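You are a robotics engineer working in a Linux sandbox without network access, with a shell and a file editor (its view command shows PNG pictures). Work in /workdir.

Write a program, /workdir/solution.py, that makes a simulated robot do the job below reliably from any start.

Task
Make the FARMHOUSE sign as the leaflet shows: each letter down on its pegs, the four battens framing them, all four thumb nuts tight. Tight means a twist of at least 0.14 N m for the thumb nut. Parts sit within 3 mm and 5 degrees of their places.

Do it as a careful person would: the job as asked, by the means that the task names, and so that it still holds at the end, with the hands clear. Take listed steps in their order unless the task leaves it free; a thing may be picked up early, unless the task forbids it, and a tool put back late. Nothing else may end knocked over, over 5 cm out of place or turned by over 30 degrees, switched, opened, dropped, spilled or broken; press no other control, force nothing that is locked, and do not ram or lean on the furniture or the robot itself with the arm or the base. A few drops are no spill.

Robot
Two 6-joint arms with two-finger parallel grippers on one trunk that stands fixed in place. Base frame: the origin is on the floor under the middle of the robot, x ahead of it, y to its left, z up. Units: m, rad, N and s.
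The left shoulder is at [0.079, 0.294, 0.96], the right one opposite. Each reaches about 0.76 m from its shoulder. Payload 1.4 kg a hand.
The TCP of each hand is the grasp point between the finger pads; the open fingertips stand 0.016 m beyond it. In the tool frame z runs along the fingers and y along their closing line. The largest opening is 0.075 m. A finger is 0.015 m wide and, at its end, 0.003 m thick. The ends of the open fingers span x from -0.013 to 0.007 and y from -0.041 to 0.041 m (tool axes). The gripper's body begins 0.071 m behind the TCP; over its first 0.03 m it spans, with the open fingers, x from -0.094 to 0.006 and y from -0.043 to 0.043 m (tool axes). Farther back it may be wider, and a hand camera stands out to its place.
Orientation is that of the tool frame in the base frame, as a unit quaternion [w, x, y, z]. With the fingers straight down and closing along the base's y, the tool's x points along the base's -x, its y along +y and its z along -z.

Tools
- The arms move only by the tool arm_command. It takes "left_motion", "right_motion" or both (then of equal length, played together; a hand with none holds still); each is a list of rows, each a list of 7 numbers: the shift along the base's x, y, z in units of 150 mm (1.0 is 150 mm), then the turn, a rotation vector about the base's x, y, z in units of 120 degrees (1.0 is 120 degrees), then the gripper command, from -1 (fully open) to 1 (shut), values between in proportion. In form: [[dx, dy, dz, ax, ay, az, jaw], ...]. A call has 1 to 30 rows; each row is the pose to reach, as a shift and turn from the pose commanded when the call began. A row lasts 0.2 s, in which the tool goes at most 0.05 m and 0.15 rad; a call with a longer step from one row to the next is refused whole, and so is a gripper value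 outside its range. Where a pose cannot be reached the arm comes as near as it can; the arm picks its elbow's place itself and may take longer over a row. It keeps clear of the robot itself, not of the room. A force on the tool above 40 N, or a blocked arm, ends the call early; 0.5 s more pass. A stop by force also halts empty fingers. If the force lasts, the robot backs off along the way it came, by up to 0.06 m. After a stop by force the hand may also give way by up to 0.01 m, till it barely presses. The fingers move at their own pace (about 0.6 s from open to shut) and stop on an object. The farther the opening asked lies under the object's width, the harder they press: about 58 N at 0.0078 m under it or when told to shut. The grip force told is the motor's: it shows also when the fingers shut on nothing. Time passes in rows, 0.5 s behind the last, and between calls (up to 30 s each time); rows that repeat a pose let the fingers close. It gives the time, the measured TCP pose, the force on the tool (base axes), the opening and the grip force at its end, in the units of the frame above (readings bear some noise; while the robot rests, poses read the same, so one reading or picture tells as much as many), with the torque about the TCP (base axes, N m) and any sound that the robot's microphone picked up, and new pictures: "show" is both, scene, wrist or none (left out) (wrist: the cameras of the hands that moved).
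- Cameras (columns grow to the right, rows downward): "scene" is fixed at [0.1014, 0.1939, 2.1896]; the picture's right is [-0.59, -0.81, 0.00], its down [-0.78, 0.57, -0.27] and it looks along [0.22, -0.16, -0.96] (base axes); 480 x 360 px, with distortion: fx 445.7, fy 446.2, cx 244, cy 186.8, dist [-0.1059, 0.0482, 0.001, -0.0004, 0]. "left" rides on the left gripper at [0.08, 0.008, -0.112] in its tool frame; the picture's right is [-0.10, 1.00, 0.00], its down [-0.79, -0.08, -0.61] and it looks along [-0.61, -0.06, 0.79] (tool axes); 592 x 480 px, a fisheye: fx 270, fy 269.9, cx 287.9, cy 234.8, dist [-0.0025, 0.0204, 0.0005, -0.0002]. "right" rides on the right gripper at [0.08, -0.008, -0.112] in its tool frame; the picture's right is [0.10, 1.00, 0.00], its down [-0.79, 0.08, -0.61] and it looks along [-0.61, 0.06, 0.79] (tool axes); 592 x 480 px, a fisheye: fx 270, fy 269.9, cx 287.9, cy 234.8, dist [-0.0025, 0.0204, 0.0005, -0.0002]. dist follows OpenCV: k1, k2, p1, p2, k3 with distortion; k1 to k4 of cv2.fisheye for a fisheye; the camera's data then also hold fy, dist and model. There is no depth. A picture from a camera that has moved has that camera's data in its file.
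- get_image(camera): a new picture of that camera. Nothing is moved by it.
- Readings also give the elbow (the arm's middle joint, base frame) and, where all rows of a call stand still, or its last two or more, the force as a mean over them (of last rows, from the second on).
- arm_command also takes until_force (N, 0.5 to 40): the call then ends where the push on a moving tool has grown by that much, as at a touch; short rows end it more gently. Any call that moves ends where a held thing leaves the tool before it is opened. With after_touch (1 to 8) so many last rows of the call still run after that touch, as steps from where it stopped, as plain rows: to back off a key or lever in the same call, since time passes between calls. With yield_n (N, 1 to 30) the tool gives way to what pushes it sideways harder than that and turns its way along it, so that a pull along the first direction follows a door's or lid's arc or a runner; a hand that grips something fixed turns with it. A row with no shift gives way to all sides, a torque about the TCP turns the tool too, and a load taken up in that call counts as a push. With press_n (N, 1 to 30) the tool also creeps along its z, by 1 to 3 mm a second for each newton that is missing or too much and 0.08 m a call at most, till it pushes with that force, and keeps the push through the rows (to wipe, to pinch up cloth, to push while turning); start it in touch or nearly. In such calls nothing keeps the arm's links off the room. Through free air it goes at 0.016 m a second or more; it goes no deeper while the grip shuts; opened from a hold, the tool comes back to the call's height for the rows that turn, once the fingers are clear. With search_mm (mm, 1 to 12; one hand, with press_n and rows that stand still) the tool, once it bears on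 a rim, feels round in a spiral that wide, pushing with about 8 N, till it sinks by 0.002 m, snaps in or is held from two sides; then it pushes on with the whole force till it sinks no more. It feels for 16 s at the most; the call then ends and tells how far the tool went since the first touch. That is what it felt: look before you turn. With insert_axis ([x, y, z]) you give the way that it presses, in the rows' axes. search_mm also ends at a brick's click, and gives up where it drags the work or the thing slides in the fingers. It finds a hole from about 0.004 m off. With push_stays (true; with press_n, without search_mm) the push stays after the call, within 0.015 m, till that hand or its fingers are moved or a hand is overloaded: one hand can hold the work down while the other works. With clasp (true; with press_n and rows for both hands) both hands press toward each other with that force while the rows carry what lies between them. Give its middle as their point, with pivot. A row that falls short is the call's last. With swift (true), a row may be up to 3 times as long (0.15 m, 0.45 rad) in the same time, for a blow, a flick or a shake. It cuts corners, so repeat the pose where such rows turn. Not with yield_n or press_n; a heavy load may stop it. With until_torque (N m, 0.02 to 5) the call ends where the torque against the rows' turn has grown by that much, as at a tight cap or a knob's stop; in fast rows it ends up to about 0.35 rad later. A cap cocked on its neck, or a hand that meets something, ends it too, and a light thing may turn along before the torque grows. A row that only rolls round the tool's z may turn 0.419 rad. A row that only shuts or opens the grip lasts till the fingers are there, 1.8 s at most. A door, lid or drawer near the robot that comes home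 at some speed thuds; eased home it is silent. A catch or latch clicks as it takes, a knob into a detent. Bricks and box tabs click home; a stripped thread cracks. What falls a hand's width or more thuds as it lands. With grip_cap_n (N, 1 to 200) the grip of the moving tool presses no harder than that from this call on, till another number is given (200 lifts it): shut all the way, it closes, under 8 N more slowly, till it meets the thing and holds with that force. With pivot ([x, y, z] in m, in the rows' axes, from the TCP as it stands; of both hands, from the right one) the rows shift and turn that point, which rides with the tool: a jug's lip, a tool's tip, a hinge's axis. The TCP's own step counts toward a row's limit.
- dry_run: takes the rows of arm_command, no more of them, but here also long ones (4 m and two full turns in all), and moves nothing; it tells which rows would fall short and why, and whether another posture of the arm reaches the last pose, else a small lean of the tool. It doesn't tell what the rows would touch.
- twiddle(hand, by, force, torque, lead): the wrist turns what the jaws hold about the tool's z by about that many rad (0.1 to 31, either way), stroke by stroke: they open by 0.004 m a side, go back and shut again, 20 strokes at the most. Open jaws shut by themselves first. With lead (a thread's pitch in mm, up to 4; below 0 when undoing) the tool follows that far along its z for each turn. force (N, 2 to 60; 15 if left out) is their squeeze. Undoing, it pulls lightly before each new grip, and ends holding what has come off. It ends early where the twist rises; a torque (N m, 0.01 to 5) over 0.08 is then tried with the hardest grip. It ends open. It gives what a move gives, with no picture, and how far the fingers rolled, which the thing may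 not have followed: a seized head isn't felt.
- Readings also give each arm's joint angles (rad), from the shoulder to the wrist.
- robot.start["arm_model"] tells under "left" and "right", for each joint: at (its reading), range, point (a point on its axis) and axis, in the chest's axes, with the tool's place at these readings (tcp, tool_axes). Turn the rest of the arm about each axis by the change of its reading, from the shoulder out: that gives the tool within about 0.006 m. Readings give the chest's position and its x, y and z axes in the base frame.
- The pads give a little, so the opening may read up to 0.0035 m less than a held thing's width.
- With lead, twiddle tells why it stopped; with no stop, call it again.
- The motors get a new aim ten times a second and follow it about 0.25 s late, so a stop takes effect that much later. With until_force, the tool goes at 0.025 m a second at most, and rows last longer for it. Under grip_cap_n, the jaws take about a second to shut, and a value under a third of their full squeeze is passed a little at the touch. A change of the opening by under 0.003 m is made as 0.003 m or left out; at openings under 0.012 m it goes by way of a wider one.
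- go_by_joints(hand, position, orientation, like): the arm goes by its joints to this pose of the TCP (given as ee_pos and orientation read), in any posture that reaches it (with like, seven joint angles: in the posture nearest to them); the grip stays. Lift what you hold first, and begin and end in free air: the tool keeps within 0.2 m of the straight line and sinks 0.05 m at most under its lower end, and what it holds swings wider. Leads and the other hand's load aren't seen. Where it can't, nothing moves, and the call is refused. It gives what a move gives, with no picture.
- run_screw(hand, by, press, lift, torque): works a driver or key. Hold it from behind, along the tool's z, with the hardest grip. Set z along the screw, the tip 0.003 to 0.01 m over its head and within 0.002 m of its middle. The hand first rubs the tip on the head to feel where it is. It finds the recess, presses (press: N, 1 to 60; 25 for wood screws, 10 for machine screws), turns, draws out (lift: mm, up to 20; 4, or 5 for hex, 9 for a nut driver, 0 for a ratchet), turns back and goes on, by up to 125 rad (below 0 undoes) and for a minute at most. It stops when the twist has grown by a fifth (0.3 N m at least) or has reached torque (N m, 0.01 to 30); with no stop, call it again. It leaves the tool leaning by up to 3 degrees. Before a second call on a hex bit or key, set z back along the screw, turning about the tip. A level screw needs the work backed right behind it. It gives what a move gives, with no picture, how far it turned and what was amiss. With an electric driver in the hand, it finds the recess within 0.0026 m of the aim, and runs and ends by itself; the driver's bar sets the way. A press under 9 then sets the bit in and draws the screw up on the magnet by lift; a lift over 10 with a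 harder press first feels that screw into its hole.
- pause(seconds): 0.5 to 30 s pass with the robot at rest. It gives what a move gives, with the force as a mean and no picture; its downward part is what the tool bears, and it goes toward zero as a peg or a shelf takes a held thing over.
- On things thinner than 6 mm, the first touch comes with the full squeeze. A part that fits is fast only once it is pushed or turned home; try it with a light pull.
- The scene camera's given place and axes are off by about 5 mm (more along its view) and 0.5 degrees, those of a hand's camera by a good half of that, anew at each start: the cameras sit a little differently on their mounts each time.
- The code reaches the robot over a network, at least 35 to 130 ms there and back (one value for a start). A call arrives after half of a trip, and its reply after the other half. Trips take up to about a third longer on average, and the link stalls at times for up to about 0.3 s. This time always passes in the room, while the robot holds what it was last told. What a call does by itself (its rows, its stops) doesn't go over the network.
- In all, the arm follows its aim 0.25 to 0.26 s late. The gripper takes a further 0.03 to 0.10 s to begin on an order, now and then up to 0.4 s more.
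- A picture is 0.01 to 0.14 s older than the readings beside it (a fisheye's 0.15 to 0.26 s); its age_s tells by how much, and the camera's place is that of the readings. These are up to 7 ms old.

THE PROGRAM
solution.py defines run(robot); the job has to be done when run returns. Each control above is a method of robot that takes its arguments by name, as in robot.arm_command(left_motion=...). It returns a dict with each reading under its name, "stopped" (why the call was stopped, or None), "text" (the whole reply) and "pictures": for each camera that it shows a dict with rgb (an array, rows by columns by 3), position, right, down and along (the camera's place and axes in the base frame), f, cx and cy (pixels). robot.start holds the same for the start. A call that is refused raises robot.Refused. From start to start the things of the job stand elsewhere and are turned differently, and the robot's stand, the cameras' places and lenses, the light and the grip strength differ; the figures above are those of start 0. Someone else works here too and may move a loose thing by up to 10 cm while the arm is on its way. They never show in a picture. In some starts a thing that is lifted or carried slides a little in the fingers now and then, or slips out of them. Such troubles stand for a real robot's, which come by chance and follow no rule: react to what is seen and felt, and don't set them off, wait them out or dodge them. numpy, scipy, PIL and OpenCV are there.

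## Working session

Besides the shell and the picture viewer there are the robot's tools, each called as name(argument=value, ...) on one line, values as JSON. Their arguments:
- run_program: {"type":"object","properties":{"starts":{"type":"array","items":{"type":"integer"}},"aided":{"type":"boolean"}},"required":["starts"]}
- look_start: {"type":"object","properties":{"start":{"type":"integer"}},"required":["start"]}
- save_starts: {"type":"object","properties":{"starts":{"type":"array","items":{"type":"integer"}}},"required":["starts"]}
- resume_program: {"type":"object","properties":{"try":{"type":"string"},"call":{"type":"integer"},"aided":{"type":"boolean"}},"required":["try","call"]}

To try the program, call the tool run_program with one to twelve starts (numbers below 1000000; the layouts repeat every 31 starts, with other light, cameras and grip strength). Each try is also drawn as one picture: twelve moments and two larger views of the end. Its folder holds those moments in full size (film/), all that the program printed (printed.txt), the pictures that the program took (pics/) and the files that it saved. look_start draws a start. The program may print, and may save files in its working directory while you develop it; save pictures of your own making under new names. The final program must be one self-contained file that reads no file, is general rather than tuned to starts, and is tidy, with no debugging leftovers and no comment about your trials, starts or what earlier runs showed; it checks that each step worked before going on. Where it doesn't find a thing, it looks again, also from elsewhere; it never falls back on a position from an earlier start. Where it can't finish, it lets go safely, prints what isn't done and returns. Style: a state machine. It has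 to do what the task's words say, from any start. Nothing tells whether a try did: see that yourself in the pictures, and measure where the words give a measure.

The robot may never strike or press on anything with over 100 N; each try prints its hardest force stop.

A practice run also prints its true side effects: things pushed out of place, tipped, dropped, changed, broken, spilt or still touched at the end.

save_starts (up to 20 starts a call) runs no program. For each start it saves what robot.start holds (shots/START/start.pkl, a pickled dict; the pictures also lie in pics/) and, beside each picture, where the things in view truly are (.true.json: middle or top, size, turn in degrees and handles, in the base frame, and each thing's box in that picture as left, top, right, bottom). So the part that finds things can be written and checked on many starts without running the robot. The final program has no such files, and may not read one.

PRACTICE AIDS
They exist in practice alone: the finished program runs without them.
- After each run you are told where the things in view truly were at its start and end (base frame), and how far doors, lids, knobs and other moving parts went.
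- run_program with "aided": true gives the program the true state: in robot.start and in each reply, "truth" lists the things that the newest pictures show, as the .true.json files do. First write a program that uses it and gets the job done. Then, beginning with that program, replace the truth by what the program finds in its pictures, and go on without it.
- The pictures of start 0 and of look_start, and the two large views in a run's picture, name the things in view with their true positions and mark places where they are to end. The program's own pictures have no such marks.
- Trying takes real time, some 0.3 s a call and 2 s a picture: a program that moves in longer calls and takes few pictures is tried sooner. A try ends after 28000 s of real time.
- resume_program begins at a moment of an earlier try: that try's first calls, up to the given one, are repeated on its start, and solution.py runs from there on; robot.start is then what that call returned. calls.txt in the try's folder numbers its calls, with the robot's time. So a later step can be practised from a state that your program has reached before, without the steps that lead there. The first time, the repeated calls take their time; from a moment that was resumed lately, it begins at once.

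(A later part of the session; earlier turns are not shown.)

```bash
cd /workdir; cat src/p4_find.py
```

```text
# ---------------------------------------------------------------- finding the parts

CELL = 2 * MM
LYING = np.array([8 * MM, 8 * MM, 8 * MM, 0.25, 0.25, 0.25])
LYING_LONG = np.array([8 * MM, 8 * MM, 3 * MM, 0.1, 0.008, 0.05])
TEMPLATES = {}


def ramp(value, low, high):
    return np.clip((value - low) / (high - low), 0, 1)


def level_grid(view, z, around, reach):
    """The picture from above on a grid of CELL, with its axes and where it is in sight."""
    steps = np.arange(-round(reach / CELL) * 2, round(reach / CELL) * 2) * CELL / 2
    rgb, seen = view.from_above(around[0] + steps, around[1] + steps, z)
    size = (len(steps) // 2,) * 2
    seen = cv2.resize(seen.astype(np.float32), size, interpolation=cv2.INTER_AREA) > 0.9
    steps = steps[::2] + CELL / 4
    return np.maximum(cv2.resize(rgb, size, interpolation=cv2.INTER_AREA), 0), seen, around[0] + steps, around[1] + steps


def templates(shape):
    """The inward directions along a shape's top outline, at every turn."""
    if shape.name not in TEMPLATES:
        edges = np.vstack([edges_along(at_height(loop, 0), TIN, 1.0, 0.0) for loop in shape.loops])
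        half = int(shape.radius / CELL) + 2
        TEMPLATES[shape.name] = []
        for yaw in np.arange(0, 180 if shape.symmetric else 360, 10) * DEG:
            turned = moved(edges, flat(0, 0, 0, yaw))
            cells = np.rint(turned[:, :2] / CELL).astype(int) + half
            image = np.zeros((2 * half + 1, 2 * half + 1, 2), np.float32)
            np.add.at(image, (cells[:, 1], cells[:, 0]), np.c_[-turned[:, 4], turned[:, 3]] / len(edges))
            TEMPLATES[shape.name].append((yaw, image))
    return TEMPLATES[shape.name]


def peaks(score, count, apart, least):
    score = score.copy()
    for _ in range(count):
        _, best, _, (column, row) = cv2.minMaxLoc(score)
        if best < least:
            return
        yield row, column
        cv2.circle(score, (column, row), apart, 0, -1)


def fit_lying(view, shape, pose, solids=()):
    """Fits a part that lies about level at a pose, or leans over an edge there."""
    pixel = norm(view.eye - pose[:3, 3]) / view.lens["f"]
    wide = float(np.clip(4 * MM / pixel, 4, 9))
    reaches = (wide, wide * 0.7, 3, 2, 2)
    best = view.fit(shape.edges, pose, LYING_LONG if shape is LONG else LYING, reaches, solids)
    if 0.4 < best.share < 0.88 and shape is not LONG:
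        for angle in np.arange(0, 360, 60) * DEG:
            leaning = pose @ small([0, 0, 0, 0.3 * np.cos(angle), 0.3 * np.sin(angle), 0])
            fit = view.fit(shape.edges, pose, LYING, reaches, solids, start=leaning)
            if fit.count > best.count + 2:
                best = fit
    return best


def find_letters(view, names, mat, around, reach, tries=2):
    """Yields (name, fit) for what looks like one of these letters, lying face up."""
    top = mat + LETTER_HEIGHT * MM - 2 * MM
    rgb, seen, xs, ys = level_grid(view, top, around, reach)
    r, g, b = cv2.split(rgb + 10)
    tin = ramp(b / g, 0.88, 1.0) * ramp(r / g, 0.82, 0.94) * ramp(r / g, 1.45, 1.25) * ramp(b, 35, 70) * seen
    image = cv2.GaussianBlur(np.log(b) + 0.5 * tin.astype(np.float32), (0, 0), 0.8)
    slope = np.dstack([cv2.Sobel(image, -1, 1, 0), cv2.Sobel(image, -1, 0, 1)]) / 8
    slope *= cv2.erode(seen.astype(np.uint8), np.ones((3, 3)))[..., None] / (norm(slope, axis=2, keepdims=True) + 0.05)
    likely = cv2.blur(tin, (21, 21)) > 0.12
    if not likely.any():
        return
    left, upper, width, height = cv2.boundingRect(likely.astype(np.uint8))
    for name in names:
        shape = LETTERS[name]
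        half = len(templates(shape)[0][1]) // 2
        window = np.pad(slope, ((half, half), (half, half), (0, 0)))[upper:upper + height + 2 * half,
                                                                    left:left + width + 2 * half]
        scores = np.array([cv2.matchTemplate(window, image, cv2.TM_CCORR) for _, image in templates(shape)])
        scores *= likely[upper:upper + height, left:left + width]
        for row, column in peaks(scores.max(0), tries, 12, 0.28):
            yaw = templates(shape)[scores[:, row, column].argmax()][0]
            pose = flat(xs[left + column], ys[upper + row], top - shape.height / 2, yaw)
            fit = fit_lying(view, shape, pose)
            if fit.share > 0.6 and fit.count > 0.45 * shape.size:
                yield name, fit


def find_battens(view, shape, mat, around, reach, yaws):
    """Yields fits for what looks like a batten of this shape, turned by one of the yaws."""
    middle = mat + shape.height / 2
    rgb, seen, xs, ys = level_grid(view, middle, around, reach)
    r, g, _ = cv2.split(rgb + 5)
    orange = ((2 * ramp(r / g, 1.18, 1.34) - 1) * seen).astype(np.float32)
    if (orange > 0.5).sum() < 300:
        return
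    length = round(2 * shape.outline[:, 0].max() / CELL)
    margin = length // 2
    orange = np.pad(orange, margin)
    centre = (len(orange) - 1) / 2

    def total(image, along, across):
        return cv2.boxFilter(image, -1, (along, across), normalize=False, borderType=cv2.BORDER_CONSTANT)

    best, best_yaw = np.zeros_like(orange), np.zeros_like(orange)
    for yaw in yaws:
        spin = cv2.getRotationMatrix2D((centre, centre), yaw / DEG, 1)
        turned = cv2.warpAffine(orange, spin, orange.shape)
        caps = total(turned, length + 24, 7) - total(turned, length + 6, 7)
        sides = total(turned, length, 29) - total(turned, length, 23)
        score = (total(turned, length - 4, 7) - 2 * caps - 0.5 * sides) / 7
        score = cv2.warpAffine(score, spin, orange.shape, flags=cv2.WARP_INVERSE_MAP)
        best_yaw[score > best] = yaw
        best = np.maximum(best, score)
    for _ in range(3):
        _, score, _, (column, row) = cv2.minMaxLoc(best)
        if score < (100 if shape is SHORT else 170):
            return
        pose = flat(xs[0] + (column - margin) * CELL, ys[0] + (row - margin) * CELL, middle, best_yaw[row, column])
        span = 2 * margin * pose[:2, 0]
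        cv2.line(best, np.int32([column, row] - span), np.int32([column, row] + span), 0, 25)
        fit = max((fit_lying(view, shape, pose @ shift(slide * MM)) for slide in (0, -6, 6)), key=lambda f: f.count)
        if shape is LONG and fit.share > 0.4:
            fit = slide_batten(view, shape, view.fit(shape.close_edges, fit.pose, LYING, (3, 2, 2)), LYING, (), 0.3)
        if fit.share > 0.6 and hole_shade(view, shape, fit.pose) > (0.3 if shape is LONG else 0.15):
            yield fit


def hole_shade(view, shape, pose):
    """By what share a batten is darker where a hole should be than around it."""
    shade = 0.0
    for x, y in shape.holes / MM:
        spots = at_height([(x, y)] + arc(x, y, 6.5, 0, 360, 8)[:-1], shape.lap_top)
        spots = apply(pose, spots * MM)
        if view.shows(spots).all():
            red = np.maximum(sample(view.rgb, view.pixels(spots)[:, None])[:, 0, 0], 1)
            shade = max(shade, 1 - red[0] / np.percentile(red[1:], 30))
    return shade


def slide_batten(view, shape, fit, spread, solids, shade=0.5):
    """The best fit along a batten's length: its long edges agree anywhere, only its ends and holes tell."""
    def holed(fit):
        return hole_shade(view, shape, fit.pose) > shade

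    if fit.share > 0.92 and holed(fit):
        return fit
    fits = [view.fit(shape.close_edges, fit.pose @ shift(slide * MM), spread, (6, 4, 2, 2), solids)
            for slide in range(-42, 43, 6)]
    return max(filter(holed, [fit] + fits), key=lambda fit: fit.share, default=fit)


def fit_nut(view, pose, solids=(), reaches=(8, 5, 3, 2, 2)):
    """Fits a nut that lies about as at a pose."""
    rolls = 0.15 if 20 * DEG < tilt_of(pose) < 160 * DEG else 0.01
    level = frame(at=pose[:3, 3])
    turned = inverse(level) @ pose
    fit = view.fit(lambda eye: moved(NUT.edges(eye @ turned[:3, :3]), turned), level,
                   [7 * MM, 7 * MM, 1.8 * MM, 0.02, 0.02, rolls], reaches, solids)
    fit.pose = fit.pose @ turned
    return fit


def fit_nut_nearby(view, pose, solids=()):
    """Fits a nut at a pose or at the darkest round spot near it; its top may shine, so also above that spot."""
    centre = pose[:3, 3]
    ahead = unit(view.eye - centre)
    right = unit(np.cross(UP, ahead) + 1e-9)
    steps, above = np.arange(-34, 35) * MM, np.cross(ahead, right)
    points = centre + steps[:, None] * right + steps[:, None, None] * above
    radii = np.hypot(*np.mgrid[-15:16, -15:16])
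    around, within = np.abs(radii - 14) < 1.5, radii < 9.5
    score = cv2.matchTemplate(np.log(np.maximum(sample(view.level, view.pixels(points)), 15)),
                              np.float32(around / around.sum() - within / within.sum()), cv2.TM_CCORR)
    column, row = cv2.minMaxLoc(score)[3]
    spots = points[row + 15, column + 15] + np.outer([0, 3 * MM, 6 * MM], above)
    spots += (spots - view.eye) * (centre[2] - spots[:, 2:]) / (spots - view.eye)[:, 2:]
    return max((fit_nut(view, frame(pose[:3, :3], at), solids, (6, 4, 3, 2, 2)) for at in (centre, *spots)),
               key=lambda fit: fit.closeness)


def fit_nut_all_ways(view, centre, solids=()):
    """Fits a nut near a point in each of the ways in which it can lie."""
    centre = fit_nut_nearby(view, frame(at=centre), solids).pose[:3, 3]
    return [fit_nut(view, frame(turn(UP * yaw) @ turn([0, tilt, 0]), centre), solids, (5, 3, 2, 2))
            for tilt in NUT.TILTS for yaw in ([0] if tilt in (0, np.pi) else np.arange(0, 360, 20) * DEG)]


def nut_likeness(view, fit):
    """How well a fit explains a nut: its outline is close, and each of its faces is evenly shaded."""
    rings = [view.pixels(apply(fit.pose, ring * MM)) for ring in NUT.rings]
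    corner = np.vstack(rings).min(0) - 3
    columns, rows = (np.vstack(rings).max(0) + 3 - corner).astype(int)
    grid = np.dstack(np.meshgrid(np.arange(columns), np.arange(rows)))
    shade = np.log(np.maximum(sample(view.rgb, grid + corner).mean(2), 0) + 15)
    faces = [rings[:1], rings[1:2]] + [rings[index:index + 2] for index in range(1, 5)] + [rings[5:]]
    labels = np.zeros((rows, columns), np.uint8)
    for label, face in list(enumerate(faces, 1))[::1 if apply(inverse(fit.pose), view.eye)[2] > 0 else -1]:
        cv2.fillConvexPoly(labels, cv2.convexHull(np.int32((np.vstack(face) - corner) * 16)), label, shift=4)
    inner = cv2.erode(labels, np.ones((7, 7))) > 0
    terms = (labels[inner][:, None] == np.arange(1, 8))[:, :, None] * np.c_[grid[inner], np.ones(inner.sum())][:, None]
    terms = terms.reshape(-1, 21)
    rest = shade[inner] - terms @ np.linalg.lstsq(terms, shade[inner], rcond=None)[0]
    return fit.closeness - 0.3 * np.log(np.sqrt(np.sum(rest ** 2) / (inner.sum() + 1)) + 0.01)


def find_nuts(view, mat, around, reach):
    """Yields fits for round black things of a nut's size."""
    rgb, seen, xs, ys = level_grid(view, mat + 6 * MM, around, reach)
    r, g, b = cv2.split(rgb + 5)
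    ground = ((b < 0.95 * g) & (r < 1.3 * g) & (g > 60) & seen).astype(np.float32)
    ground_near = cv2.blur(ground, (25, 25))
    level = cv2.blur(g * ground, (25, 25)) / (ground_near + 1e-3)
    dark = (np.maximum(r, g) < np.where((r > 0.93 * g) & (b > 0.86 * g), 0.8, 0.55) * level) & seen & (ground_near > 0.3)
    dark = cv2.morphologyEx(dark.astype(np.uint8), cv2.MORPH_OPEN, cv2.getStructuringElement(cv2.MORPH_ELLIPSE, (7, 7)))
    _, _, stats, centres = cv2.connectedComponentsWithStats(dark)
    for (*_, area), (column, row) in zip(stats[1:], centres[1:]):
        if 50 < area < 330:
            pose = resting(NUT, shift(xs[0] + column * CELL, ys[0] + row * CELL, mat + 6 * MM), view.eye)
            fit = fit_nut(view, pose)
            if 0.35 < fit.share < 0.8:
                fit = max(fit_nut_all_ways(view, pose[:3, 3]), key=lambda fit: fit.share)
            if fit.share > 0.6 and fit.count > 20:
                yield fit


def fit_board(view, doubt, reaches, solids=(), landmarks=()):
    """Fits the tool's pose to the board and to (shape, pose) landmarks on it.

    The doubt is the covariance of that pose in the tool's axes.
    """
    def edges(eye):
        return np.vstack([board_edges(eye), post_edges(PEGS, PEG_RADIUS, 4 * MM, 11 * MM, BRASS, eye),
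                          post_edges(STUDS, STUD_RADIUS, 3 * MM, 26 * MM, ANY, eye)])

    rows = [view.visible_edges(edges, np.eye(4), solids)]
    for shape, pose in landmarks:
        others = [solid for solid in solids if solid[1] is not pose]
        rows.append(moved(view.visible_edges(shape.edges, pose, others)[::2], pose))
    fit = view.align(moved(np.vstack(rows), inverse(view.tool)), inverse(view.mount), np.linalg.inv(doubt), reaches)
    fit.pose = view.tool @ inverse(view.mount @ fit.pose)
    return fit


def find_board(view, height):
    """The board's pose from its dark shape on the mat and its print, or None; the view is in the base frame."""
    cell = 4 * MM
    along, across = np.arange(-0.6, 0.6, cell), np.arange(-0.3, 0.3, cell)
    middle = np.array([view.eye[0] + 0.15, 0])
    width, length = round(BOARD_WIDTH * MM / cell), round(BOARD_LENGTH * MM / cell)
    rgb, seen = view.from_above(middle[0] + across, middle[1] + along, height)
    r, g, _ = cv2.split(np.maximum(rgb, 1))
    dark = (ramp(g / np.percentile(g[seen], 70), 0.75, 0.5) * ramp(r / g, 1.9, 1.6) - 0.5) * seen
    maps = np.dstack([dark, ramp(r / g, 1.1, 1.0) * ramp(g, 40, 70) * seen]).astype(np.float32)
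    yaws, scores = np.arange(-12, 13, 2) * DEG, []
    for yaw in yaws:
        spin = cv2.getRotationMatrix2D((len(across) / 2, len(along) / 2), yaw / DEG, 1)
        turned = cv2.warpAffine(maps, spin, dark.shape[::-1])
        inner = cv2.boxFilter(turned, -1, (width, length), normalize=False)
        ring = cv2.boxFilter(turned, -1, (width + 8, length + 16), normalize=False) - inner
        scores.append(inner[..., 0] - inner[..., 1] + ring[..., 1] - ring[..., 0])
    scores = np.array(scores)
    loose = np.array([0.03, 0.03, 0.01, 0.04, 0.04, 0.1])
    for row, column in peaks(scores.max(0), 3, width // 2, 1):
        yaw = yaws[scores[:, row, column].argmax()]
        guess = flat(*(middle + turn(UP * yaw)[:2, :2] @ [across[column], along[row]]), height, yaw - np.pi / 2)
        for slide in (0, 12, -12, 24, -24, 36, -36, 48, -48, 60, -60):
            fit = view.fit(board_rim, guess @ shift(slide * MM), loose, (8, 8, 8, 5, 3))
            fit = view.fit(board_edges, fit.pose, loose, (8, 6, 4, 2, 2))
            if fit.share > 0.8 and fit.count > 300:
                return fit.pose
    return None


def colour_gains(view):
    """Gains that give the mat beside the board its usual colour, or None."""
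    spots = [(x, y) for x in np.arange(-0.3, 0.3, 0.01) for y in (-0.085, -0.078, 0.078)]
    spots = at_height(spots, MAT_Z)
    spots = spots[view.shows(spots)]
    if len(spots) < 30:
        return None
    colours = sample(view.rgb, view.pixels(spots)[:, None])[:, 0] + 1
    return np.array([0.8, 1, 0.89]) / np.median(colours / colours[:, 1:2], axis=0)
```

```bash
cd /workdir; cat src/p7_cell.py; cat dev/fb2.py
```

```text
# ---------------------------------------------------------------- looking and moving over the table

IN_HAND = np.array([3 * MM, 3 * MM, 3 * MM, 0.1, 0.1, 0.1])
ON_STUDS = np.array([1.5 * MM, 1.5 * MM, 1.5 * MM, 0.004, 0.004, 0.004])
NUT_IN_HAND = np.array([3 * MM, 0.5 * MM, 0.1 * MM, 0.002, 0.002, 0.002])
SURVEY = [(0.1, -0.125), (0.28, -0.125), (0.41, -0.06), (0.41, 0.08), (0.36, 0.22), (0.17, 0.15), (0.2, 0.28),
          (0.5, 0.18), (0.5, -0.1), (0.0, 0.0), (0.2, 0.0)]


class Cell:
    """The robot at its table: pictures tied to the board, and moves that keep clear of things."""

    def __init__(self, robot):
        self.body = Body(robot)
        self.calibration = self.body.calibration
        self.arms = list(self.body.arms.values())
        self.table = Table()
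        self.planner = Planner(self.table, self.arms)
        self.parked = set()
        self.load, self.held = None, {}

    def see(self, arm, learn=True):
        """A picture, with its tool's pose fitted to the board where that is in sight."""
        view = self.body.look(arm)
        doubt = self.calibration.doubt(arm.side, arm.q, arm.way)
        if np.trace(doubt[3:, 3:]) > 0.03 ** 2:
            view.tool = self.calibration.board @ arm.tool
            board = find_board(view, self.calibration.state[2])
            view.tool = arm.tool if board is None else inverse(board) @ view.tool
            doubt = doubt if board is None else 100 * MODEL_DOUBT
        fit = self.tie(arm, view, doubt)
        if not view.tied and arm.gains is not None and (np.abs(view.tool[:3, 3]) < (0.33, 0.09, 0.1)).all():
            fit = self.find_pushed_board(arm, view)
        if view.tied:
            view.tool = fit.pose
            if learn:
                self.calibration.update(arm.side, arm.q, arm.way, fit.pose, fit.information)
            if arm.gains is None:
                arm.gains = colour_gains(view)
        view.to_arm = inverse(view.tool) @ arm.tool
        return view

    def tie(self, arm, view, doubt, reaches=(8, 5, 3, 2, 2)):
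        if arm in self.held:
            self.load.pose = view.tool @ self.held[arm]
        fit = fit_board(view, 4 * doubt, reaches, self.table.solids(), self.table.landmarks())
        view.tied = fit.share > 0.6 and fit.count > 80
        return fit

    def find_pushed_board(self, arm, view):
        """Fits a board that has been pushed aside, from guesses ever farther out; loose parts have stayed behind."""
        calibration, before = self.calibration, self.calibration.board
        covariance = calibration.covariance.copy()
        calibration.loosen_board(7 * MM)
        doubt = calibration.doubt(arm.side, arm.q, arm.way)
        for count in range(450):
            yaw = (count % 3 - 1) * 0.3 * DEG * np.sqrt(count)
            view.tool = frame(turn(UP * yaw) @ arm.tool[:3, :3], arm.tool[:3, 3] + 3.5 * MM * spiral(count))
            fit = self.tie(arm, view, doubt, (8, 8, 6, 4, 3, 2, 2))
            if fit.share > 0.8 and fit.count > 150:
                calibration.loosen_board(30 * MM)
                calibration.update(arm.side, arm.q, arm.way, fit.pose, fit.information)
                for part in self.table.parts:
                    if part.pose is not None and part.place is None:
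                        part.pose = inverse(calibration.board) @ before @ part.pose
                return fit
        calibration.covariance, view.tool, view.tied = covariance, arm.tool, False
        return None

    def measure(self, view, part, pose, spread=LYING):
        """Fits a part near a pose; gives None if it is not there."""
        shape, others = part.shape, self.table.solids(but=part)
        if shape is NUT:
            return self.measure_nut(view, part, pose, others)

        def starts():
            yield pose
            yield fit_lying(view, shape, pose, others).pose
            for slide in np.array([3.5, -3.5, 7, -7, 11, -11]) * MM:
                for axis in view.tool[:3, :3].T:
                    yield shift(*(slide * axis)) @ pose
            for count in range(6, 40 if best.share < 0.8 and part is not self.load else 0):
                yield fit_lying(view, shape, shift(*(4 * MM * spiral(count))) @ pose, others).pose

        best = Fit(pose)
        for start in starts():
            fit = view.fit(shape.close_edges, pose, spread, (6, 4, 2, 2), others, start=start)
            best = fit if fit.merit > best.merit else best
            if best.share > 0.92:
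                break
        if isinstance(shape, Batten) and best.share > 0.5 and (spread is LYING or best.share <= 0.8):
            best = slide_batten(view, shape, best, spread, others)
        return best if best.share > 0.8 and best.count > 25 else None

    def measure_nut(self, view, part, pose, others):
        """A held nut shows little of itself: the grip tells its height, and the opening vouches where no fit does."""
        if part is not self.load:
            fit = fit_nut_nearby(view, pose, others)
            return fit if fit.share > 0.55 and fit.count > 20 else None
        farther = shift(*(NUT.NEARER * unit((pose[:3, 3] - view.eye) * [1, 1, 0])))
        fit = view.fit(NUT.edges, inverse(farther) @ pose, NUT_IN_HAND, (8, 5, 3, 2, 2), others)
        if fit.share > 0.6 and fit.count > 8:
            fit.pose = farther @ fit.pose
            return fit
        return Fit(pose) if abs(view.opening - NUT.WIDTH) < 4 * MM else None

    def locate(self, part, arms, spread=LYING, just_seen=False):
        """Measures a part with the cameras of the hands that are at it, and gives their views."""
        views, poses = {}, {}
        for arm in arms:
            views[arm] = self.see(arm, learn=len(self.held) < 2)
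            guess = views[arm].tool @ self.held[arm] if self.held else part.pose
            fit = self.measure(views[arm], part, guess, spread) or (just_seen and Fit(guess))
            if not fit:
                raise Lost(part)
            poses[arm] = fit.pose
        part.pose = fit.pose
        if len(arms) == 2:
            ends = {self.end_of(arm, pose): pose for arm, pose in poses.items()}
            a, b = (apply(ends[end], np.r_[part.shape.holes[end], 0]) for end in (0, 1))
            across = unit(np.cross(ends[0][:3, 2] + ends[1][:3, 2], b - a))
            part.pose = frame(np.c_[unit(b - a), across, np.cross(unit(b - a), across)], (a + b) / 2)
        for arm in self.held.keys() & views.keys():
            self.held[arm] = inverse(views[arm].tool) @ part.pose
        return views

    @staticmethod
    def end_of(arm, pose):
        """Which of a long batten's two holes is on this arm's side."""
        return int(pose[0, 0] * arm.outward > 0)

    def check_neighbours(self, view, part):
        """Measures the loose parts in sight near a part again, and forgets those that are gone."""
        for other in self.table.parts:
            if other is part or other.pose is None or other.place is not None or other.shape in (LONG, NUT):
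                continue
            if norm(other.pose[:3, 3] - part.pose[:3, 3]) < 0.1:
                shown = view.visible_edges(other.shape.edges, other.pose, self.table.solids(but=other))
                if len(shown) > 0.7 * len(other.shape.edges(apply(inverse(other.pose), view.eye))):
                    fit = self.measure(view, other, other.pose)
                    if fit:
                        other.pose = fit.pose

    def outline(self, arm):
        """Points of the hand and of what it holds, in the tool's frame."""
        points = hand_points(arm.opening)
        if arm not in self.held:
            return points
        return np.vstack([points, apply(self.held[arm], self.load.shape.rim)])

    def route(self, arm, goal):
        """True joint angles that lead up, across and down to a pose."""
        points, solids = self.outline(arm), self.table.solids(but=self.load) + PINS
        for height in (28 * MM, 42 * MM, 60 * MM) if arm in self.held else (60 * MM,):
            def raised(tool):
                rise = max(height - apply(tool, points)[:, 2].min(), 0)
                return arm.within_reach(shift(-max(over_the_wall(tool), 0), 0, rise) @ tool)

            start, end = arm.joints_for(raised(arm.tool)), arm.joints_for(raised(goal))
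            tools = [raised(arm.tool_at(joints)) for joints in np.linspace(start, end, 40)]
            if min(gap_to(solids, apply(tool, points)) for tool in tools) > 10 * MM:
                break
        steps = np.array([six(inverse(A) @ B) for A, B in zip(tools, tools[1:])])
        rows = np.r_[0, np.cumsum(np.maximum(norm(steps[:, :3], axis=1) / 0.038, norm(steps[:, 3:], axis=1) / 0.118))]
        picks = np.interp(np.linspace(0, rows[-1], int(rows[-1]) + 2), rows, np.arange(40))
        across = [arm.joints_for(between(tools[min(int(i), 38)], tools[min(int(i), 38) + 1], i - min(int(i), 38)))
                  for i in picks]
        return arm.line(arm.tool, tools[0], 0.025) + across + across[-1:] + arm.line(tools[-1], arm.within_reach(goal), 0.025)

    def make_way(self, busy):
        for arm in self.arms:
            if arm not in busy:
                self.park(arm)

    def travel(self, goals):
        """Takes arms to their poses, after the arm that has none has made way."""
        self.make_way(goals)
        self.parked -= set(goals)
        self.body.follow({arm: self.route(arm, goal) for arm, goal in goals.items()})

    def park(self, arm):
        if arm not in self.parked:
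            rest = inverse(self.calibration.board) @ frame(pointing(0), (0.33, -0.41 * arm.outward, 0.94))
            self.body.follow({arm: self.route(arm, rest)})
            self.parked.add(arm)

    def look_at(self, arm, spot, distance, yaw=None):
        tool = self.planner.viewpoint(arm, np.asarray(spot), distance, yaw)
        if tool is None:
            return None
        self.travel({arm: tool})
        return self.see(arm)
from show import *
import dv
from multiprocessing import Pool
def one(run):
    d,L,C=load(run);out=[];truth=[]
    spots=[0.045*unit(spiral(k))[:2]+(s*x,y) for k in range(1) for s in(1,-1) for x,y in SURVEY]
    for n,e in L.items():
        if e['state']=='approach' and any(f[0]=='long batten' and f[2] is not None for f in e['fits']):
            P=[f[2] for f in e['fits'] if f[0]=='long batten'][0]
            if not any(abs(P[1,3]-t[1,3])<.014 for t in truth) and len(truth)<2: truth.append(P)
    first=min(n for n,e in L.items() if e['state']=='approach')
    for n,e in L.items():
        if n<first and e['state']=='survey':
            v,_=view(run,n);sight=v.tool[:3,:3]@np.array([-np.sin(20*DEG),0,np.cos(20*DEG)]);spot=v.eye+sight*(MAT_Z-v.eye[2])/sight[2]
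            spot=np.r_[min(spots,key=lambda s:norm(s-spot[:2])),MAT_Z];t=time.time()
            for f in find_battens(v,LONG,MAT_Z,spot,.35,np.arange(-21,21.1,1.5)*DEG):
                out.append((n,e['tied'],f.share,f.count,f.merit,resting(LONG,f.pose,v.eye),hole_shade(v,LONG,f.pose)))
    return run,truth,out
if __name__=='__main__':
    runs=[os.path.basename(d) for r in sys.argv[1:] for d in sorted(glob.glob('/workdir/runs/%s*'%r))]
    for run,truth,out in Pool(2).map(one,runs):
        print(run[-7:],'T',*[mm(t[:2,3],0) for t in truth],'::',*['%s%s y%.1f %.2f/%d h%.1f%s|'%('' if o[1] else '-',mm(o[5][:2,3],0),wrap(2*yaw_of(o[5]))/2/DEG,o[2],o[3],o[6],'' if o[2]>.75 else 'X') for o in sorted(out,key=lambda o:o[5][1,3])])
```

```bash
cd /workdir; sed -n 1,300p src/p8_job.py
```

```text
# ---------------------------------------------------------------- the job

ENGAGE = {"letter": PEG_HEIGHT, "short batten": STUD_HEIGHT, "long batten": STUD_HEIGHT - LONG.height / 2,
          "nut": STUD_HEIGHT - LONG.height}
CLOSE, TOLERANCE = 19 * MM, 1.1 * MM
PRESS = -5 * UP
AWKWARD = 6
MOST_FAILURES, MOST_TROUBLES = 12, 90
STROKE_OPENING = NUT.WIDTH + 16 * MM
LOOSE_TURNS, TWIST = 4.2, 0.27


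class Job:
    """The state machine: each state is a method that returns the next one."""

    def __init__(self, robot):
        self.robot = robot
        self.cell = Cell(robot)
        self.body, self.table, self.planner = self.cell.body, self.cell.table, self.cell.planner
        self.plan = self.pull = None
        self.attempts, self.pinned, self.grasps = 0, set(), {}
        self.aims, self.origins = {}, {}
        self.troubles = self.surveys = 0

    def run(self, state):
        while state:
            try:
                state = state()
            except (Trouble, self.robot.Refused) as trouble:
                print(f"{state.__name__}: {trouble}")
                self.troubles += 1
                state = self.recover if self.troubles < MOST_TROUBLES + 10 else None

    def wake(self):
        """Finds the board with each hand's camera."""
        for arm in self.cell.arms:
            self.body.take_command(arm)
            for x, y in ((0.33, 0.15), (0.4, 0.1), (0.28, 0.1)):
                if self.cell.see(arm).tied:
                    break
                self.cell.travel({arm: inverse(self.cell.calibration.board)
                                  @ frame(pointing(0), (x, -y * arm.outward, 0.97))})
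            else:
                print("The board is not in sight.")
                return self.finish
        return self.calibrate

    def calibrate(self):
        """Looks at the board in several postures, which tells how far each arm's readings are off."""
        for arm in self.cell.arms:
            side = arm.outward
            for x, distance, yaw in ((0.18, 0.28, 0), (0.2, 0.22, 55), (0.12, 0.2, -30), (0.18, 0.2, 90)):
                self.cell.look_at(arm, (side * x, -0.01, 0), distance, (90 + side * yaw) * DEG)
        return self.survey

    def survey(self):
        """Looks over the table until no part is missing, each time from other places."""
        aside = 0.045 * unit(spiral(self.surveys))
        self.surveys += 1
        for spots, wanted in ((SURVEY[:6], self.table.parts), (SURVEY[6:], self.table.open_parts())):
            for arm in self.cell.arms[::-1]:
                for x, y in spots:
                    spot = aside + (arm.outward * x, y, MAT_Z)
                    view = any(part.pose is None for part in wanted) and self.cell.look_at(arm, spot, 0.22)
                    if view:
                        self.table.search(view, spot, 0.14)
        for part in self.table.open_parts():
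            part.failures += 3 * (part.pose is None)
        return self.choose

    def seek(self):
        """Looks for the missing parts where they were last seen, then everywhere."""
        for part in self.table.missing():
            for distance, yaw in ((0.26, None), (0.22, 30 * DEG), (0.22, 150 * DEG)):
                if part.pose is None and part.last_seen is not None:
                    spot = np.r_[part.last_seen[:2], MAT_Z]
                    arm = min(self.cell.arms, key=lambda arm: -arm.outward * spot[0])
                    view = self.cell.look_at(arm, spot, distance, yaw)
                    for floor in (MAT_Z, 8 * MM):
                        if view and part.pose is None:
                            self.table.search(view, spot, 0.15, floor)
            part.last_seen = None
        return self.survey if any(part.pose is None for part in self.table.open_parts()) else self.choose

    def choose(self):
        """Picks the next part of the present step and plans its way."""
        parts = self.table.open_parts()
        if self.troubles > MOST_TROUBLES or any(part.failures > MOST_FAILURES for part in parts):
            return self.finish
        if not parts:
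            return self.tighten
        known = [part for part in parts if part.pose is not None]
        if len(known) < len(parts):
            return self.seek
        for part in known:
            part.pose = resting(part.shape, part.pose)
        if known[0].shape is NUT:
            return self.choose_nut
        known.sort(key=lambda part: part.pose[1, 3] if part.shape is LONG else abs(PLACES[part.shape][0][0, 3]))
        for part in known:
            self.plan = self.planner.direct(part, part.pose)
            if self.plan and self.plan.cost < 2 + part.failures:
                return self.vet
        self.plan = min(filter(None, map(self.planner.plan, known)), key=lambda plan: plan.cost, default=None)
        for part in known:
            pull = self.planner.pull_long if part.shape is LONG else self.planner.pull_flat
            self.pull = (not self.plan or self.plan.cost > AWKWARD - part.failures) and pull(part)
            if self.pull:
                self.plan = Plan(part, {}, part.pose, None, 0)
                return self.drag
        return self.vet if self.plan else self.doubt

    def doubt(self):
        """Has the parts for which no way was found sought and measured anew."""
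        for part in self.table.open_parts():
            part.failures += 3
            part.forget()
        return self.choose

    def choose_nut(self):
        """Picks the nut that lies nearest to a free stud, and plans its way once it is known how it lies."""
        def distance(part):
            return min(norm(place[:2, 3] - part.pose[:2, 3]) for place in self.table.free_places(NUT))

        part = min(self.table.open_parts(), key=lambda part: distance(part) + 0.05 * part.failures)
        for place in self.table.free_places(NUT):
            if norm((place[:3, 3] - part.pose[:3, 3]) * [1, 1, 0.5]) < 8 * MM:
                part.pose = part.place = place
                return self.choose
        self.plan = Plan(part, {}, part.pose, None, 0)
        self.pull = self.planner.pull_nut(part)
        if self.pull:
            return self.drag
        if not part.inspected:
            return self.inspect
        self.plan = self.planner.plan(part)
        if not self.plan:
            part.failures += 2
            part.forget()
        return self.vet if self.plan else self.choose

    def drag(self):
        """Brings a part that lies too far away nearer, with shut fingers."""
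        part, planned, (tools, way), aims = self.plan.part, self.plan.goal, self.pull, {}
        self.cell.travel({arm: shift(z=HOVER) @ tool for arm, tool in tools.items()})
        self.body.jaws(dict.fromkeys(tools, 0.0))
        views = self.cell.locate(part, tools)
        for arm, tool in tools.items():
            if part.shape is NUT:
                part.pose = frame(planned[:3, :3], resting(NUT, part.pose, views[arm].eye)[:3, 3])
            miss = (part.pose @ inverse(planned) @ tool - tool)[:3, 3] * [1, 1, part.shape is not NUT]
            if norm(miss[:2]) > 12 * MM:
                raise Trouble(f"the {part.shape.name} lies otherwise than planned")
            aims[arm] = shift(*miss) @ tool @ views[arm].to_arm
        self.body.settle({arm: shift(z=12 * MM) @ aim for arm, aim in aims.items()}, 3 * MM)
        self.body.move({arm: shift(z=-2 * MM) @ aim for arm, aim in aims.items()}, 0.004, free=False)
        if part.shape is LONG:
            self.body.follow({arm: self.planner.clasp(arm, way) for arm in aims}, free=False)
        else:
            self.body.move({arm: shift(*way) @ arm.tool for arm in aims}, 0.005, bearing=-3 * UP)
            self.body.relax(aims)
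        self.body.move({arm: shift(z=HOVER + 10 * MM) @ arm.tool for arm in aims}, 0.01, free=False)
        part.pose = shift(*(0.8 * way)) @ part.pose
        part.failures += 1
        part.forget()
        return self.choose

    def inspect(self):
        """Looks at a nut from several sides till it is plain which way up it lies."""
        part, sights, total, clearest = self.plan.part, [], 0, (0, None)
        for _ in range(4):
            arm, tool = self.planner.side_view(part, sights) or (None, None)
            if arm is None:
                break
            self.cell.travel({arm: tool})
            self.body.jaws({arm: STROKE_OPENING})
            view = self.cell.see(arm)
            sights.append(unit(view.eye - part.pose[:3, 3]))
            fits = fit_nut_all_ways(view, part.pose[:3, 3], self.table.solids(but=part))
            closeness = max(fit.closeness for fit in fits)
            if closeness > 0.5:
                axes = np.array([fit.pose[:3, 2] for fit in fits])
                likeness = np.array([nut_likeness(view, fit) for fit in fits])
                end_on = abs(axes[likeness.argmax()] @ sights[-1]) > 0.8
                weight = ramp(closeness, 0.5, 0.75) ** 2 * (0.1 if end_on else 1)
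                total = total + weight * (likeness + 0.08 * axes @ part.laid_axis)
                clearest = max(clearest, (weight, fits), key=lambda pair: pair[0])
                if total.max() > total[axes @ axes[total.argmax()] < np.cos(45 * DEG)].max() + 0.15:
                    break
            elif not clearest[1] and len(sights) > 1:
                raise Lost(part)
        if clearest[1]:
            part.pose = resting(NUT, clearest[1][total.argmax()].pose)
        part.inspected = True
        return self.choose

    def vet(self):
        """Has the robot confirm that it can take the plan's poses."""
        plan = self.plan
        self.cell.make_way(plan.holds)
        for arm, hold in plan.holds.items():
            for tool in (plan.part.pose @ hold.coming, plan.goal @ hold.tool):
                if not self.body.allows(arm, tool) or not self.body.allows(arm, shift(z=HOVER) @ tool):
                    return self.choose
        return self.approach

    def approach(self):
        """Brings the open hands over the part and measures it from there."""
        part, holds = self.plan.part, self.plan.holds
        planned = part.pose
        self.cell.travel({arm: shift(z=HOVER) @ planned @ hold.coming for arm, hold in holds.items()})
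        self.body.jaws({arm: hold.opening for arm, hold in holds.items()})
        for height in (CLOSE, 0):
            views = self.cell.locate(part, holds, just_seen=part.shape is NUT and not height)
            if part.shape is NUT:
                part.pose = frame(planned[:3, :3], part.pose[:3, 3])
            for arm, hold in holds.items():
                if height:
                    self.cell.check_neighbours(views[arm], part)
                change = six(inverse(planned @ hold.coming) @ part.pose @ hold.coming)
                if norm(change[:3]) > 12 * MM or norm(change[3:]) > 10 * DEG:
                    raise Trouble(f"the {part.shape.name} lies otherwise than planned")
            self.aims = {arm: shift(z=height) @ part.pose @ hold.coming @ views[arm].to_arm for arm, hold in holds.items()}
            if not height and any(norm((aim - arm.tool)[:2, 3]) > 3 * MM for arm, aim in self.aims.items()):
                self.body.move({arm: shift(z=CLOSE) @ aim for arm, aim in self.aims.items()}, 0.004)
            self.body.settle(self.aims, 2.5 * MM + height / 4)
        return self.grip

    def grip(self):
        """Shuts the fingers, lifts the part a little and measures how it sits in them."""
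        part, holds = self.plan.part, self.plan.holds
        pressed = {arm: aim for arm, aim in self.aims.items() if holds[arm].pressed}
        rolls = bool(pressed) and part.shape is not NUT
        if rolls:
            self.body.jaws({arm: hold.width + 14 * MM for arm, hold in holds.items()})
        if pressed:
            self.body.move({arm: shift(z=-(2 + 3 * rolls) * MM) @ aim for arm, aim in pressed.items()}, 0.003, push=-3 * UP)
        if any(arm.tool[2, 3] > aim[2, 3] + 9 * MM for arm, aim in self.aims.items()):
            raise Trouble(f"the fingers stand on the {part.shape.name}")
        aims = self.aims | {arm: shift(z=arm.tool[2, 3] - aim[2, 3]) @ aim for arm, aim in pressed.items()}
        misses = {arm: six(inverse(aims[arm]) @ arm.tool) * [1, 0, 1, 0, 1, 0] for arm in holds}
        self.origins = self.aims
        for squeeze in (7, 200) if rolls else (200,):
            self.body.jaws(dict.fromkeys(holds, 0.0), squeeze)
        if any(abs(arm.opening - hold.width) > 8 * MM for arm, hold in holds.items()):
            raise Trouble(f"the fingers missed the {part.shape.name}")
        self.cell.load = part
        self.cell.held = {arm: inverse(hold.tool @ small(misses[arm])) for arm, hold in holds.items()}
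        self.body.move({arm: shift(z=25 * MM) @ arm.tool for arm in holds}, 0.01, free=False)
        self.attempts, self.pinned, self.grasps = 0, set(), {}
        return self.carry

    @property
    def loose(self):
        """The arms that hold a part which is not on its pins at their end."""
        return [arm for arm in self.cell.held if arm not in self.pinned]

    def sight_load(self):
        """Measures the held part, and keeps for each arm the tool's pose in that part's frame."""
        cell = self.cell
        views = cell.locate(cell.load, self.loose, IN_HAND)
        self.grasps |= {arm: inverse(cell.held[arm]) @ view.to_arm for arm, view in views.items()}

    def tools_for(self, pose):
        return {arm: pose @ grasp for arm, grasp in self.grasps.items()}

    def carry(self):
        """Takes the part over its goal."""
        plan = self.plan
        self.sight_load()
        for arm, grasp in self.cell.held.items():
            tool = shift(z=GIVE * (plan.part.shape is NUT)) @ plan.goal @ inverse(grasp)
            if np.isinf(self.planner.crowding(plan.part, plan.goal, tool, arm.opening - 3 * MM, 1.5 * GIVE)):
                raise Trouble(f"the {plan.part.shape.name} sits otherwise in the fingers than planned")
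        self.take_over(shift(z=10 * MM + (0 if plan.place is None else ENGAGE[plan.part.shape.kind])) @ plan.goal)
        return self.lay_down if plan.place is None else self.align

    def take_over(self, above):
        if len(self.grasps) == 1:
            self.cell.travel(self.tools_for(above))
            return
        height = STUD_HEIGHT + 18 * MM + LONG.height / 2
        for pose in (self.cell.load.pose, above):
            self.body.move(self.tools_for(shift(z=height - pose[2, 3]) @ pose), 0.012, free=False)

    def lay_down(self):
        """Sets the part down at its stop on the mat."""
        for height, push in ((6 * MM, None), (0, -1.5 * UP)):
            self.sight_load()
            self.body.move(self.tools_for(shift(z=height) @ self.plan.goal), 0.005, free=False, push=push)
        return self.release

    def holes(self, pose, arm):
        """The lower ends of the held part's holes at a pose; of a long batten, the one at this arm's end."""
        shape = self.plan.part.shape
        if shape is LONG:
            return apply(pose, at_height([shape.holes[self.cell.end_of(arm, pose)]], 0))
        return apply(pose, at_height(shape.holes, -shape.height / 2))

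    def align(self):
```

```bash
cd /workdir; sed -n 300,600p src/p8_job.py
```

```text
    def align(self):
        """Steers the holes over their pegs or studs, just above the tips. A nut that did not come up is on its stud."""
        part = self.plan.part
        stray = 0.4 * MM * np.clip(self.attempts - 1, 0, 3) if part.shape is NUT else 1.2 * MM * (self.attempts > 0)
        tips = shift(*(stray * unit(spiral(self.attempts)) + UP * ENGAGE[part.shape.kind])) @ self.plan.goal
        for step in range(6):
            self.sight_load()
            miss = part.pose[:3, 3] - tips[:3, 3]
            if part.shape is NUT and self.attempts and not step and miss[2] < 0.5 * MM and norm(miss[:2]) < 4 * MM:
                self.pinned = set(self.grasps)
                break
            if self.steer(tips, TOLERANCE + 0.25 * MM * max(step - 1, 0)):
                break
        else:
            self.sight_load()
        return self.engage if part.shape is NUT else self.insert

    def steer(self, tips, tolerance):
        """Corrects the hands so that the shoulders alone will lower the holes onto the tips; True if they are there."""
        pose, rates, misses, slopes, coarse = self.plan.part.pose, {}, {}, {}, False
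        for arm in self.loose:
            holes = self.holes(pose, arm)
            rates[arm] = arm.rates(holes.mean(0))
            slopes[arm] = rates[arm][:3, 1] / rates[arm][2, 1]
            errors = self.holes(tips, arm) - holes
            height = -errors[:, 2].mean()
            misses[arm] = (errors + slopes[arm] * height)[:, :2]
            coarse |= not 1.5 * MM < height < 7 * MM or np.ptp(errors[:, 2]) > 2.5 * MM
        if self.plan.part.shape is LONG:
            along = np.mean([miss[0, 0] for miss in misses.values()]) * (not self.pinned)
            misses = {arm: np.array([[along, miss[0, 1]]]) for arm, miss in misses.items()}
        worst = max(norm(miss, axis=1).max() for miss in misses.values())
        if coarse or worst > 5 * MM:
            self.body.move({arm: self.hover(arm, shift(*(slope * 4 * MM)) @ tips) for arm, slope in slopes.items()},
                           0.003, free=len(self.grasps) == 1)
        elif worst > tolerance:
            paths = {}
            for arm, own in rates.items():
                wanted = np.r_[misses[arm].mean(0), wrap(yaw_of(tips) - yaw_of(pose))]
                wrist = np.r_[own[:2] - np.outer(slopes[arm][:2], own[2]), own[5:]][:, 3:]
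                paths[arm] = [arm.joints + np.r_[0, 0, 0, np.linalg.solve(wrist, 0.8 * wanted)]]
            self.body.follow(paths, free=len(self.grasps) == 1)
        else:
            return True
        return False

    def hover(self, arm, pose):
        """The tool's pose for the held part at a pose; a batten with one end on its stud only swings about that."""
        if not self.pinned:
            return pose @ self.grasps[arm]
        way = self.holes(pose, arm)[0] - self.holes(self.plan.part.pose, arm)[0]
        return shift(0, *way[1:]) @ arm.tool

    def at_tips(self):
        """The tools' poses with the holes at the tips of their pins."""
        return self.tools_for(shift(z=ENGAGE[self.plan.part.shape.kind]) @ self.plan.goal)

    def press_on(self, arms, beyond=0.0):
        """Lowers the holes onto the tips and presses lightly."""
        over, paths = self.at_tips(), {}
        for arm in arms:
            drop = min(over[arm][2, 3] - arm.tool[2, 3], -0.5 * MM) - beyond
            rate = arm.rates(self.holes(self.plan.part.pose, arm).mean(0))[2, 1]
            paths[arm] = list(np.linspace(arm.joints, arm.joints + np.eye(6)[1] * drop / rate, 4)[1:])
        self.body.follow(paths, push=PRESS)

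    def all_pinned(self):
        """Notes the hands that have sunk below the tips."""
        self.pinned |= {arm for arm, tool in self.at_tips().items() if arm.tool[2, 3] < tool[2, 3] - 4.5 * MM}
        return len(self.pinned) == len(self.grasps)

    def insert(self):
        """Presses the holes onto their pins; a part that stands on the tips is stirred."""
        alone = len(self.grasps) == 1
        self.press_on(self.loose)
        for force in (1.5, 2.2) if self.plan.part.shape.kind == "letter" else (2.2,):
            if not self.all_pinned():
                self.body.stir(self.loose, force, 0.12 * force * alone)
        return self.retry if not self.all_pinned() else self.seat if alone else self.interlock

    def seat(self):
        """Pushes a part down along its pins, and eases it where it catches."""
        (arm, home), = self.tools_for(self.plan.goal).items()
        for force in (0, 2, 3.2):
            if force:
                self.body.move({arm: shift(z=2 * MM) @ arm.tool}, 0.003, push=PRESS / 2)
                self.body.stir([arm], force)
            self.body.move({arm: home}, 0.004, push=PRESS)
            if arm.tool[2, 3] < home[2, 3] + ENGAGE[self.plan.part.shape.kind] / 3.5:
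                return self.release
        self.pinned = set()
        return self.retry

    def interlock(self):
        """Pushes a long batten down between the short ones, bearing aside so that its laps clear their steps."""
        home, outward = self.tools_for(self.plan.goal), np.sign(self.plan.goal[1, 3])
        for along, across in ((0, 1.5), (0, 2.5), (2, 1.5), (-2, 1.5), (0, -1), (3, 2.5), (-3, 2.5)):
            self.body.move(home, 0.004, push=PRESS, bearing=(along, outward * across, 0))
            if all(arm.tool[2, 3] < tool[2, 3] + 4 * MM for arm, tool in home.items()):
                return self.release
            self.body.relax(home)
            self.body.move({arm: shift(z=3 * MM) @ arm.tool for arm in home}, 0.003, free=False)
        self.pinned = set()
        return self.retry

    def engage(self):
        """Sets the nut over its stud. Where it comes to stand on the tip, that tells how it sits in the fingers."""
        cell, part = self.cell, self.plan.part
        (arm,) = self.grasps
        self.press_on([arm], 2 * MM)
        for force in (0, min(1.5 + 0.3 * self.attempts, 3)):
            if force:
                self.body.stir([arm], force)
            view = cell.locate(part, [arm], IN_HAND)[arm]
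            if not view.tied:
                raise Trouble("the board does not show where it should be")
            miss = part.pose[:3, 3] - self.plan.place[:3, 3]
            if miss[2] < ENGAGE["nut"] - 2.5 * MM or self.pinned:
                self.grasps = {arm: inverse(cell.held[arm]) @ view.to_arm}
                return self.start_thread if norm(miss[:2]) < 4 * MM or self.pinned else self.retry
        if miss[2] > ENGAGE["nut"] - 0.8 * MM:
            sight = part.pose[:3, 3] - view.eye
            depth = max(ENGAGE["nut"] - miss[2], -8 * MM)
            cell.held[arm] = inverse(view.tool) @ shift(*(sight * depth / sight[2])) @ part.pose
        return self.retry

    def start_thread(self):
        """Gives the nut a first turn under a light push."""
        cell, plan = self.cell, self.plan
        (arm, grasp), = self.grasps.items()
        path = self.planner.swing(arm, plan.place, grasp, arm.tool[2, 3] - 3 * MM, NUT_YAW)
        self.body.follow({arm: path[::-1]}, free=False)
        self.body.relax([arm])
        plan.part.pose, plan.part.place, plan.part.failures = plan.place, plan.place, 0
        cell.held, cell.load = {}, None
        return self.run_down

    def strokes(self, arm, part, turns, squeeze):
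        """Turns a nut stroke by stroke, with a grip so light that it slips once the nut is seated."""
        path = self.planner.stroke(arm, part)
        for _ in range(max(round(turns * 2 * np.pi / max(path[-1][5] - path[0][5], 1)), 1)):
            self.body.stroke(arm, path, STROKE_OPENING, squeeze)
            if arm.opening < NUT.WIDTH - 5 * MM:
                raise Trouble("the thumb nut slipped out of the fingers")
        self.body.jaws({arm: STROKE_OPENING})
        return path

    def run_down(self):
        """Runs the nut down to just above the batten, so that the frame stays level for the other nuts."""
        (arm,) = self.grasps
        self.strokes(arm, self.plan.part, LOOSE_TURNS, 15)
        self.body.move({arm: shift(z=HOVER) @ arm.tool}, 0.01)
        self.cell.calibration.loosen_board(1 * MM)
        return self.choose

    def tighten(self):
        """Runs the next nut home and tightens it; each is gone over again once the others are tight."""
        loose = [part for part in self.table.parts if part.shape is NUT and part.rounds < 2 and part.failures <= MOST_FAILURES]
        if not loose:
            return self.finish
        part = min(loose, key=lambda part: (part.rounds, part.place[0, 3] * (-1) ** part.rounds))
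        self.plan = Plan(part, {}, part.place, part.place, 0)
        arm = max(self.cell.arms, key=lambda arm: arm.outward * part.place[0, 3])
        path, may_be_seated = self.planner.stroke(arm, part), part.rounds or part.failures
        start = arm.tool_at(path[:5][-1 if may_be_seated else 0])
        self.cell.travel({arm: shift(z=HOVER) @ start})
        self.body.jaws({arm: STROKE_OPENING})
        self.body.move({arm: start @ self.cell.see(arm).to_arm}, 0.007)
        for turns in (0 if may_be_seated else 1.9, 0.7, 1.3, 2):
            if turns:
                self.body.follow({arm: path[:1]}, free=False)
                path = self.strokes(arm, part, turns, 25)
                self.body.follow({arm: path[:5]}, free=False)
            if self.wrench(arm, part, max(-arm.twist, 0.11) + TWIST):
                part.rounds += 1
                break
        else:
            part.failures += 3
        self.body.move({arm: shift(z=HOVER) @ arm.tool}, 0.01)
        self.cell.calibration.loosen_board(1 * MM)
        return self.tighten

    def wrench(self, arm, part, twist):
        """Turns a nut on with the hardest grip, in small steps; True if the wrist comes to bear that twist."""
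        self.body.jaws({arm: 0.0})
        if arm.opening < NUT.WIDTH - 5 * MM:
            raise Lost(part) if part.failures > 3 else Trouble("the fingers missed the thumb nut")
        start, step = arm.q[5], 0.035
        while arm.twist < twist and start - arm.q[5] < 1.1 and step < 0.2:
            before = arm.q[5]
            turning = np.linalg.solve(arm.rates(part.place[:3, 3]), [0, 0, 0, 0, 0, -step])
            self.body.send({arm: [arm.command + turning] * 2})
            step = 0.035 + (before - arm.q[5]) * (1.5 if arm.twist < twist - TWIST / 2 else 0.6)
        reached = arm.twist >= twist
        self.body.relax([arm])
        self.body.jaws({arm: STROKE_OPENING})
        return reached

    def retry(self):
        """Lifts the holes that have not gone on back over the tips."""
        over = self.at_tips()
        self.body.move({arm: shift(z=12 * MM) @ over[arm] for arm in self.loose}, 0.005, free=False)
        self.attempts += 1
        if self.attempts > 7:
            raise Trouble(f"the {self.plan.part.shape.name} does not go onto its pins")
        return self.align

    def release(self):
        """Lets go and draws the hands up."""
        cell, arms = self.cell, list(self.cell.held)
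        self.body.relax(arms)
        self.body.jaws({arm: min(arm.opening + 8 * MM, FULL_OPENING) for arm in arms})
        cell.load.pose = self.plan.goal
        cell.load, cell.held = None, {}
        self.body.move({arm: shift(z=HOVER) @ arm.tool for arm in arms}, 0.01)
        return self.check

    def check(self):
        """Measures where the part has come to lie."""
        part, goal = self.plan.part, self.plan.goal
        part.failures += self.plan.place is None
        if part.shape is NUT:
            part.pose, part.inspected, part.laid_axis = resting(NUT, goal), False, goal[:3, 2]
            return self.choose
        on_studs = self.plan.place is not None and isinstance(part.shape, Batten)
        self.cell.locate(part, self.plan.holds, ON_STUDS if on_studs else LYING)
        self.cell.calibration.loosen_board(0.5 * MM)
        if self.plan.place is not None:
            misses = np.vstack([self.holes(part.pose, arm) - self.holes(goal, arm) for arm in self.plan.holds])
            if norm(misses * [1, 1, 0.6], axis=1).max() > (2.5 + on_studs) * MM:
                raise Trouble(f"the {part.shape.name} is not down on its place")
            part.pose, part.place = goal, self.plan.place
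        return self.choose

    def recover(self):
        """Frees the hands after a step that did not work."""
        cell = self.cell
        if self.plan:
            self.plan.part.failures += 1
            self.planner.tried += [(arm.side, aim) for arm, aim in self.aims.items()]
        self.aims = {}
        if cell.held and min(arm.opening for arm in cell.held) > 8 * MM:
            return self.put_back if self.origins else self.set_down
        return self.let_go

    def put_back(self):
        """Takes a part that is still in the fingers back to where it was picked up."""
        origins, self.origins = self.origins, {}
        self.body.move({arm: shift(z=HOVER) @ arm.tool for arm in origins}, 0.01, free=False)
        if len(origins) == 1:
            self.cell.travel({arm: shift(z=20 * MM) @ tool for arm, tool in origins.items()})
        else:
            self.body.move({arm: shift(z=HOVER + 20 * MM) @ tool for arm, tool in origins.items()}, free=False)
        self.body.move({arm: shift(z=-2 * MM) @ tool for arm, tool in origins.items()}, 0.004, free=False)
        return self.let_go

    def set_down(self):
        """Lowers a part that cannot be taken back onto whatever lies under it."""
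        cell = self.cell
        held, cell.held = cell.held, {}
        drop = MAT_Z - min(apply(arm.tool @ grasp, cell.load.shape.rim)[:, 2].min() for arm, grasp in held.items())
        self.body.move({arm: shift(z=drop) @ arm.tool for arm in held}, 0.005, free=False)
        return self.let_go

    def let_go(self):
        """Opens the fingers and draws the hands up; what they held has to be found again."""
        cell = self.cell
        busy = [arm for arm in cell.arms if arm not in cell.parked]
        if cell.load:
            cell.load.pose = frame(at=np.mean([arm.tool[:3, 3] for arm in busy], 0))
            cell.load.forget()
        cell.load, cell.held = None, {}
        for arm in busy:
            if arm.jaw > 0.9:
                self.body.relax([arm])
                self.body.jaws({arm: min(arm.opening + 10 * MM, FULL_OPENING)})
        for arm in busy:
            if arm.tool[2, 3] < 60 * MM:
                self.body.move({arm: shift(z=HOVER) @ arm.tool})
        return self.choose

    def finish(self):
        """Clears the hands and tells what is not done."""
        for arm in self.cell.arms:
            self.cell.park(arm)
        left = [part.shape.name for part in self.table.parts if part.place is None or part.shape is NUT and not part.rounds]
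        print("Not done: " + ", ".join(left) if left else "The sign is finished.")
        return None


def run(robot):
    job = Job(robot)
    job.run(job.wake)
```

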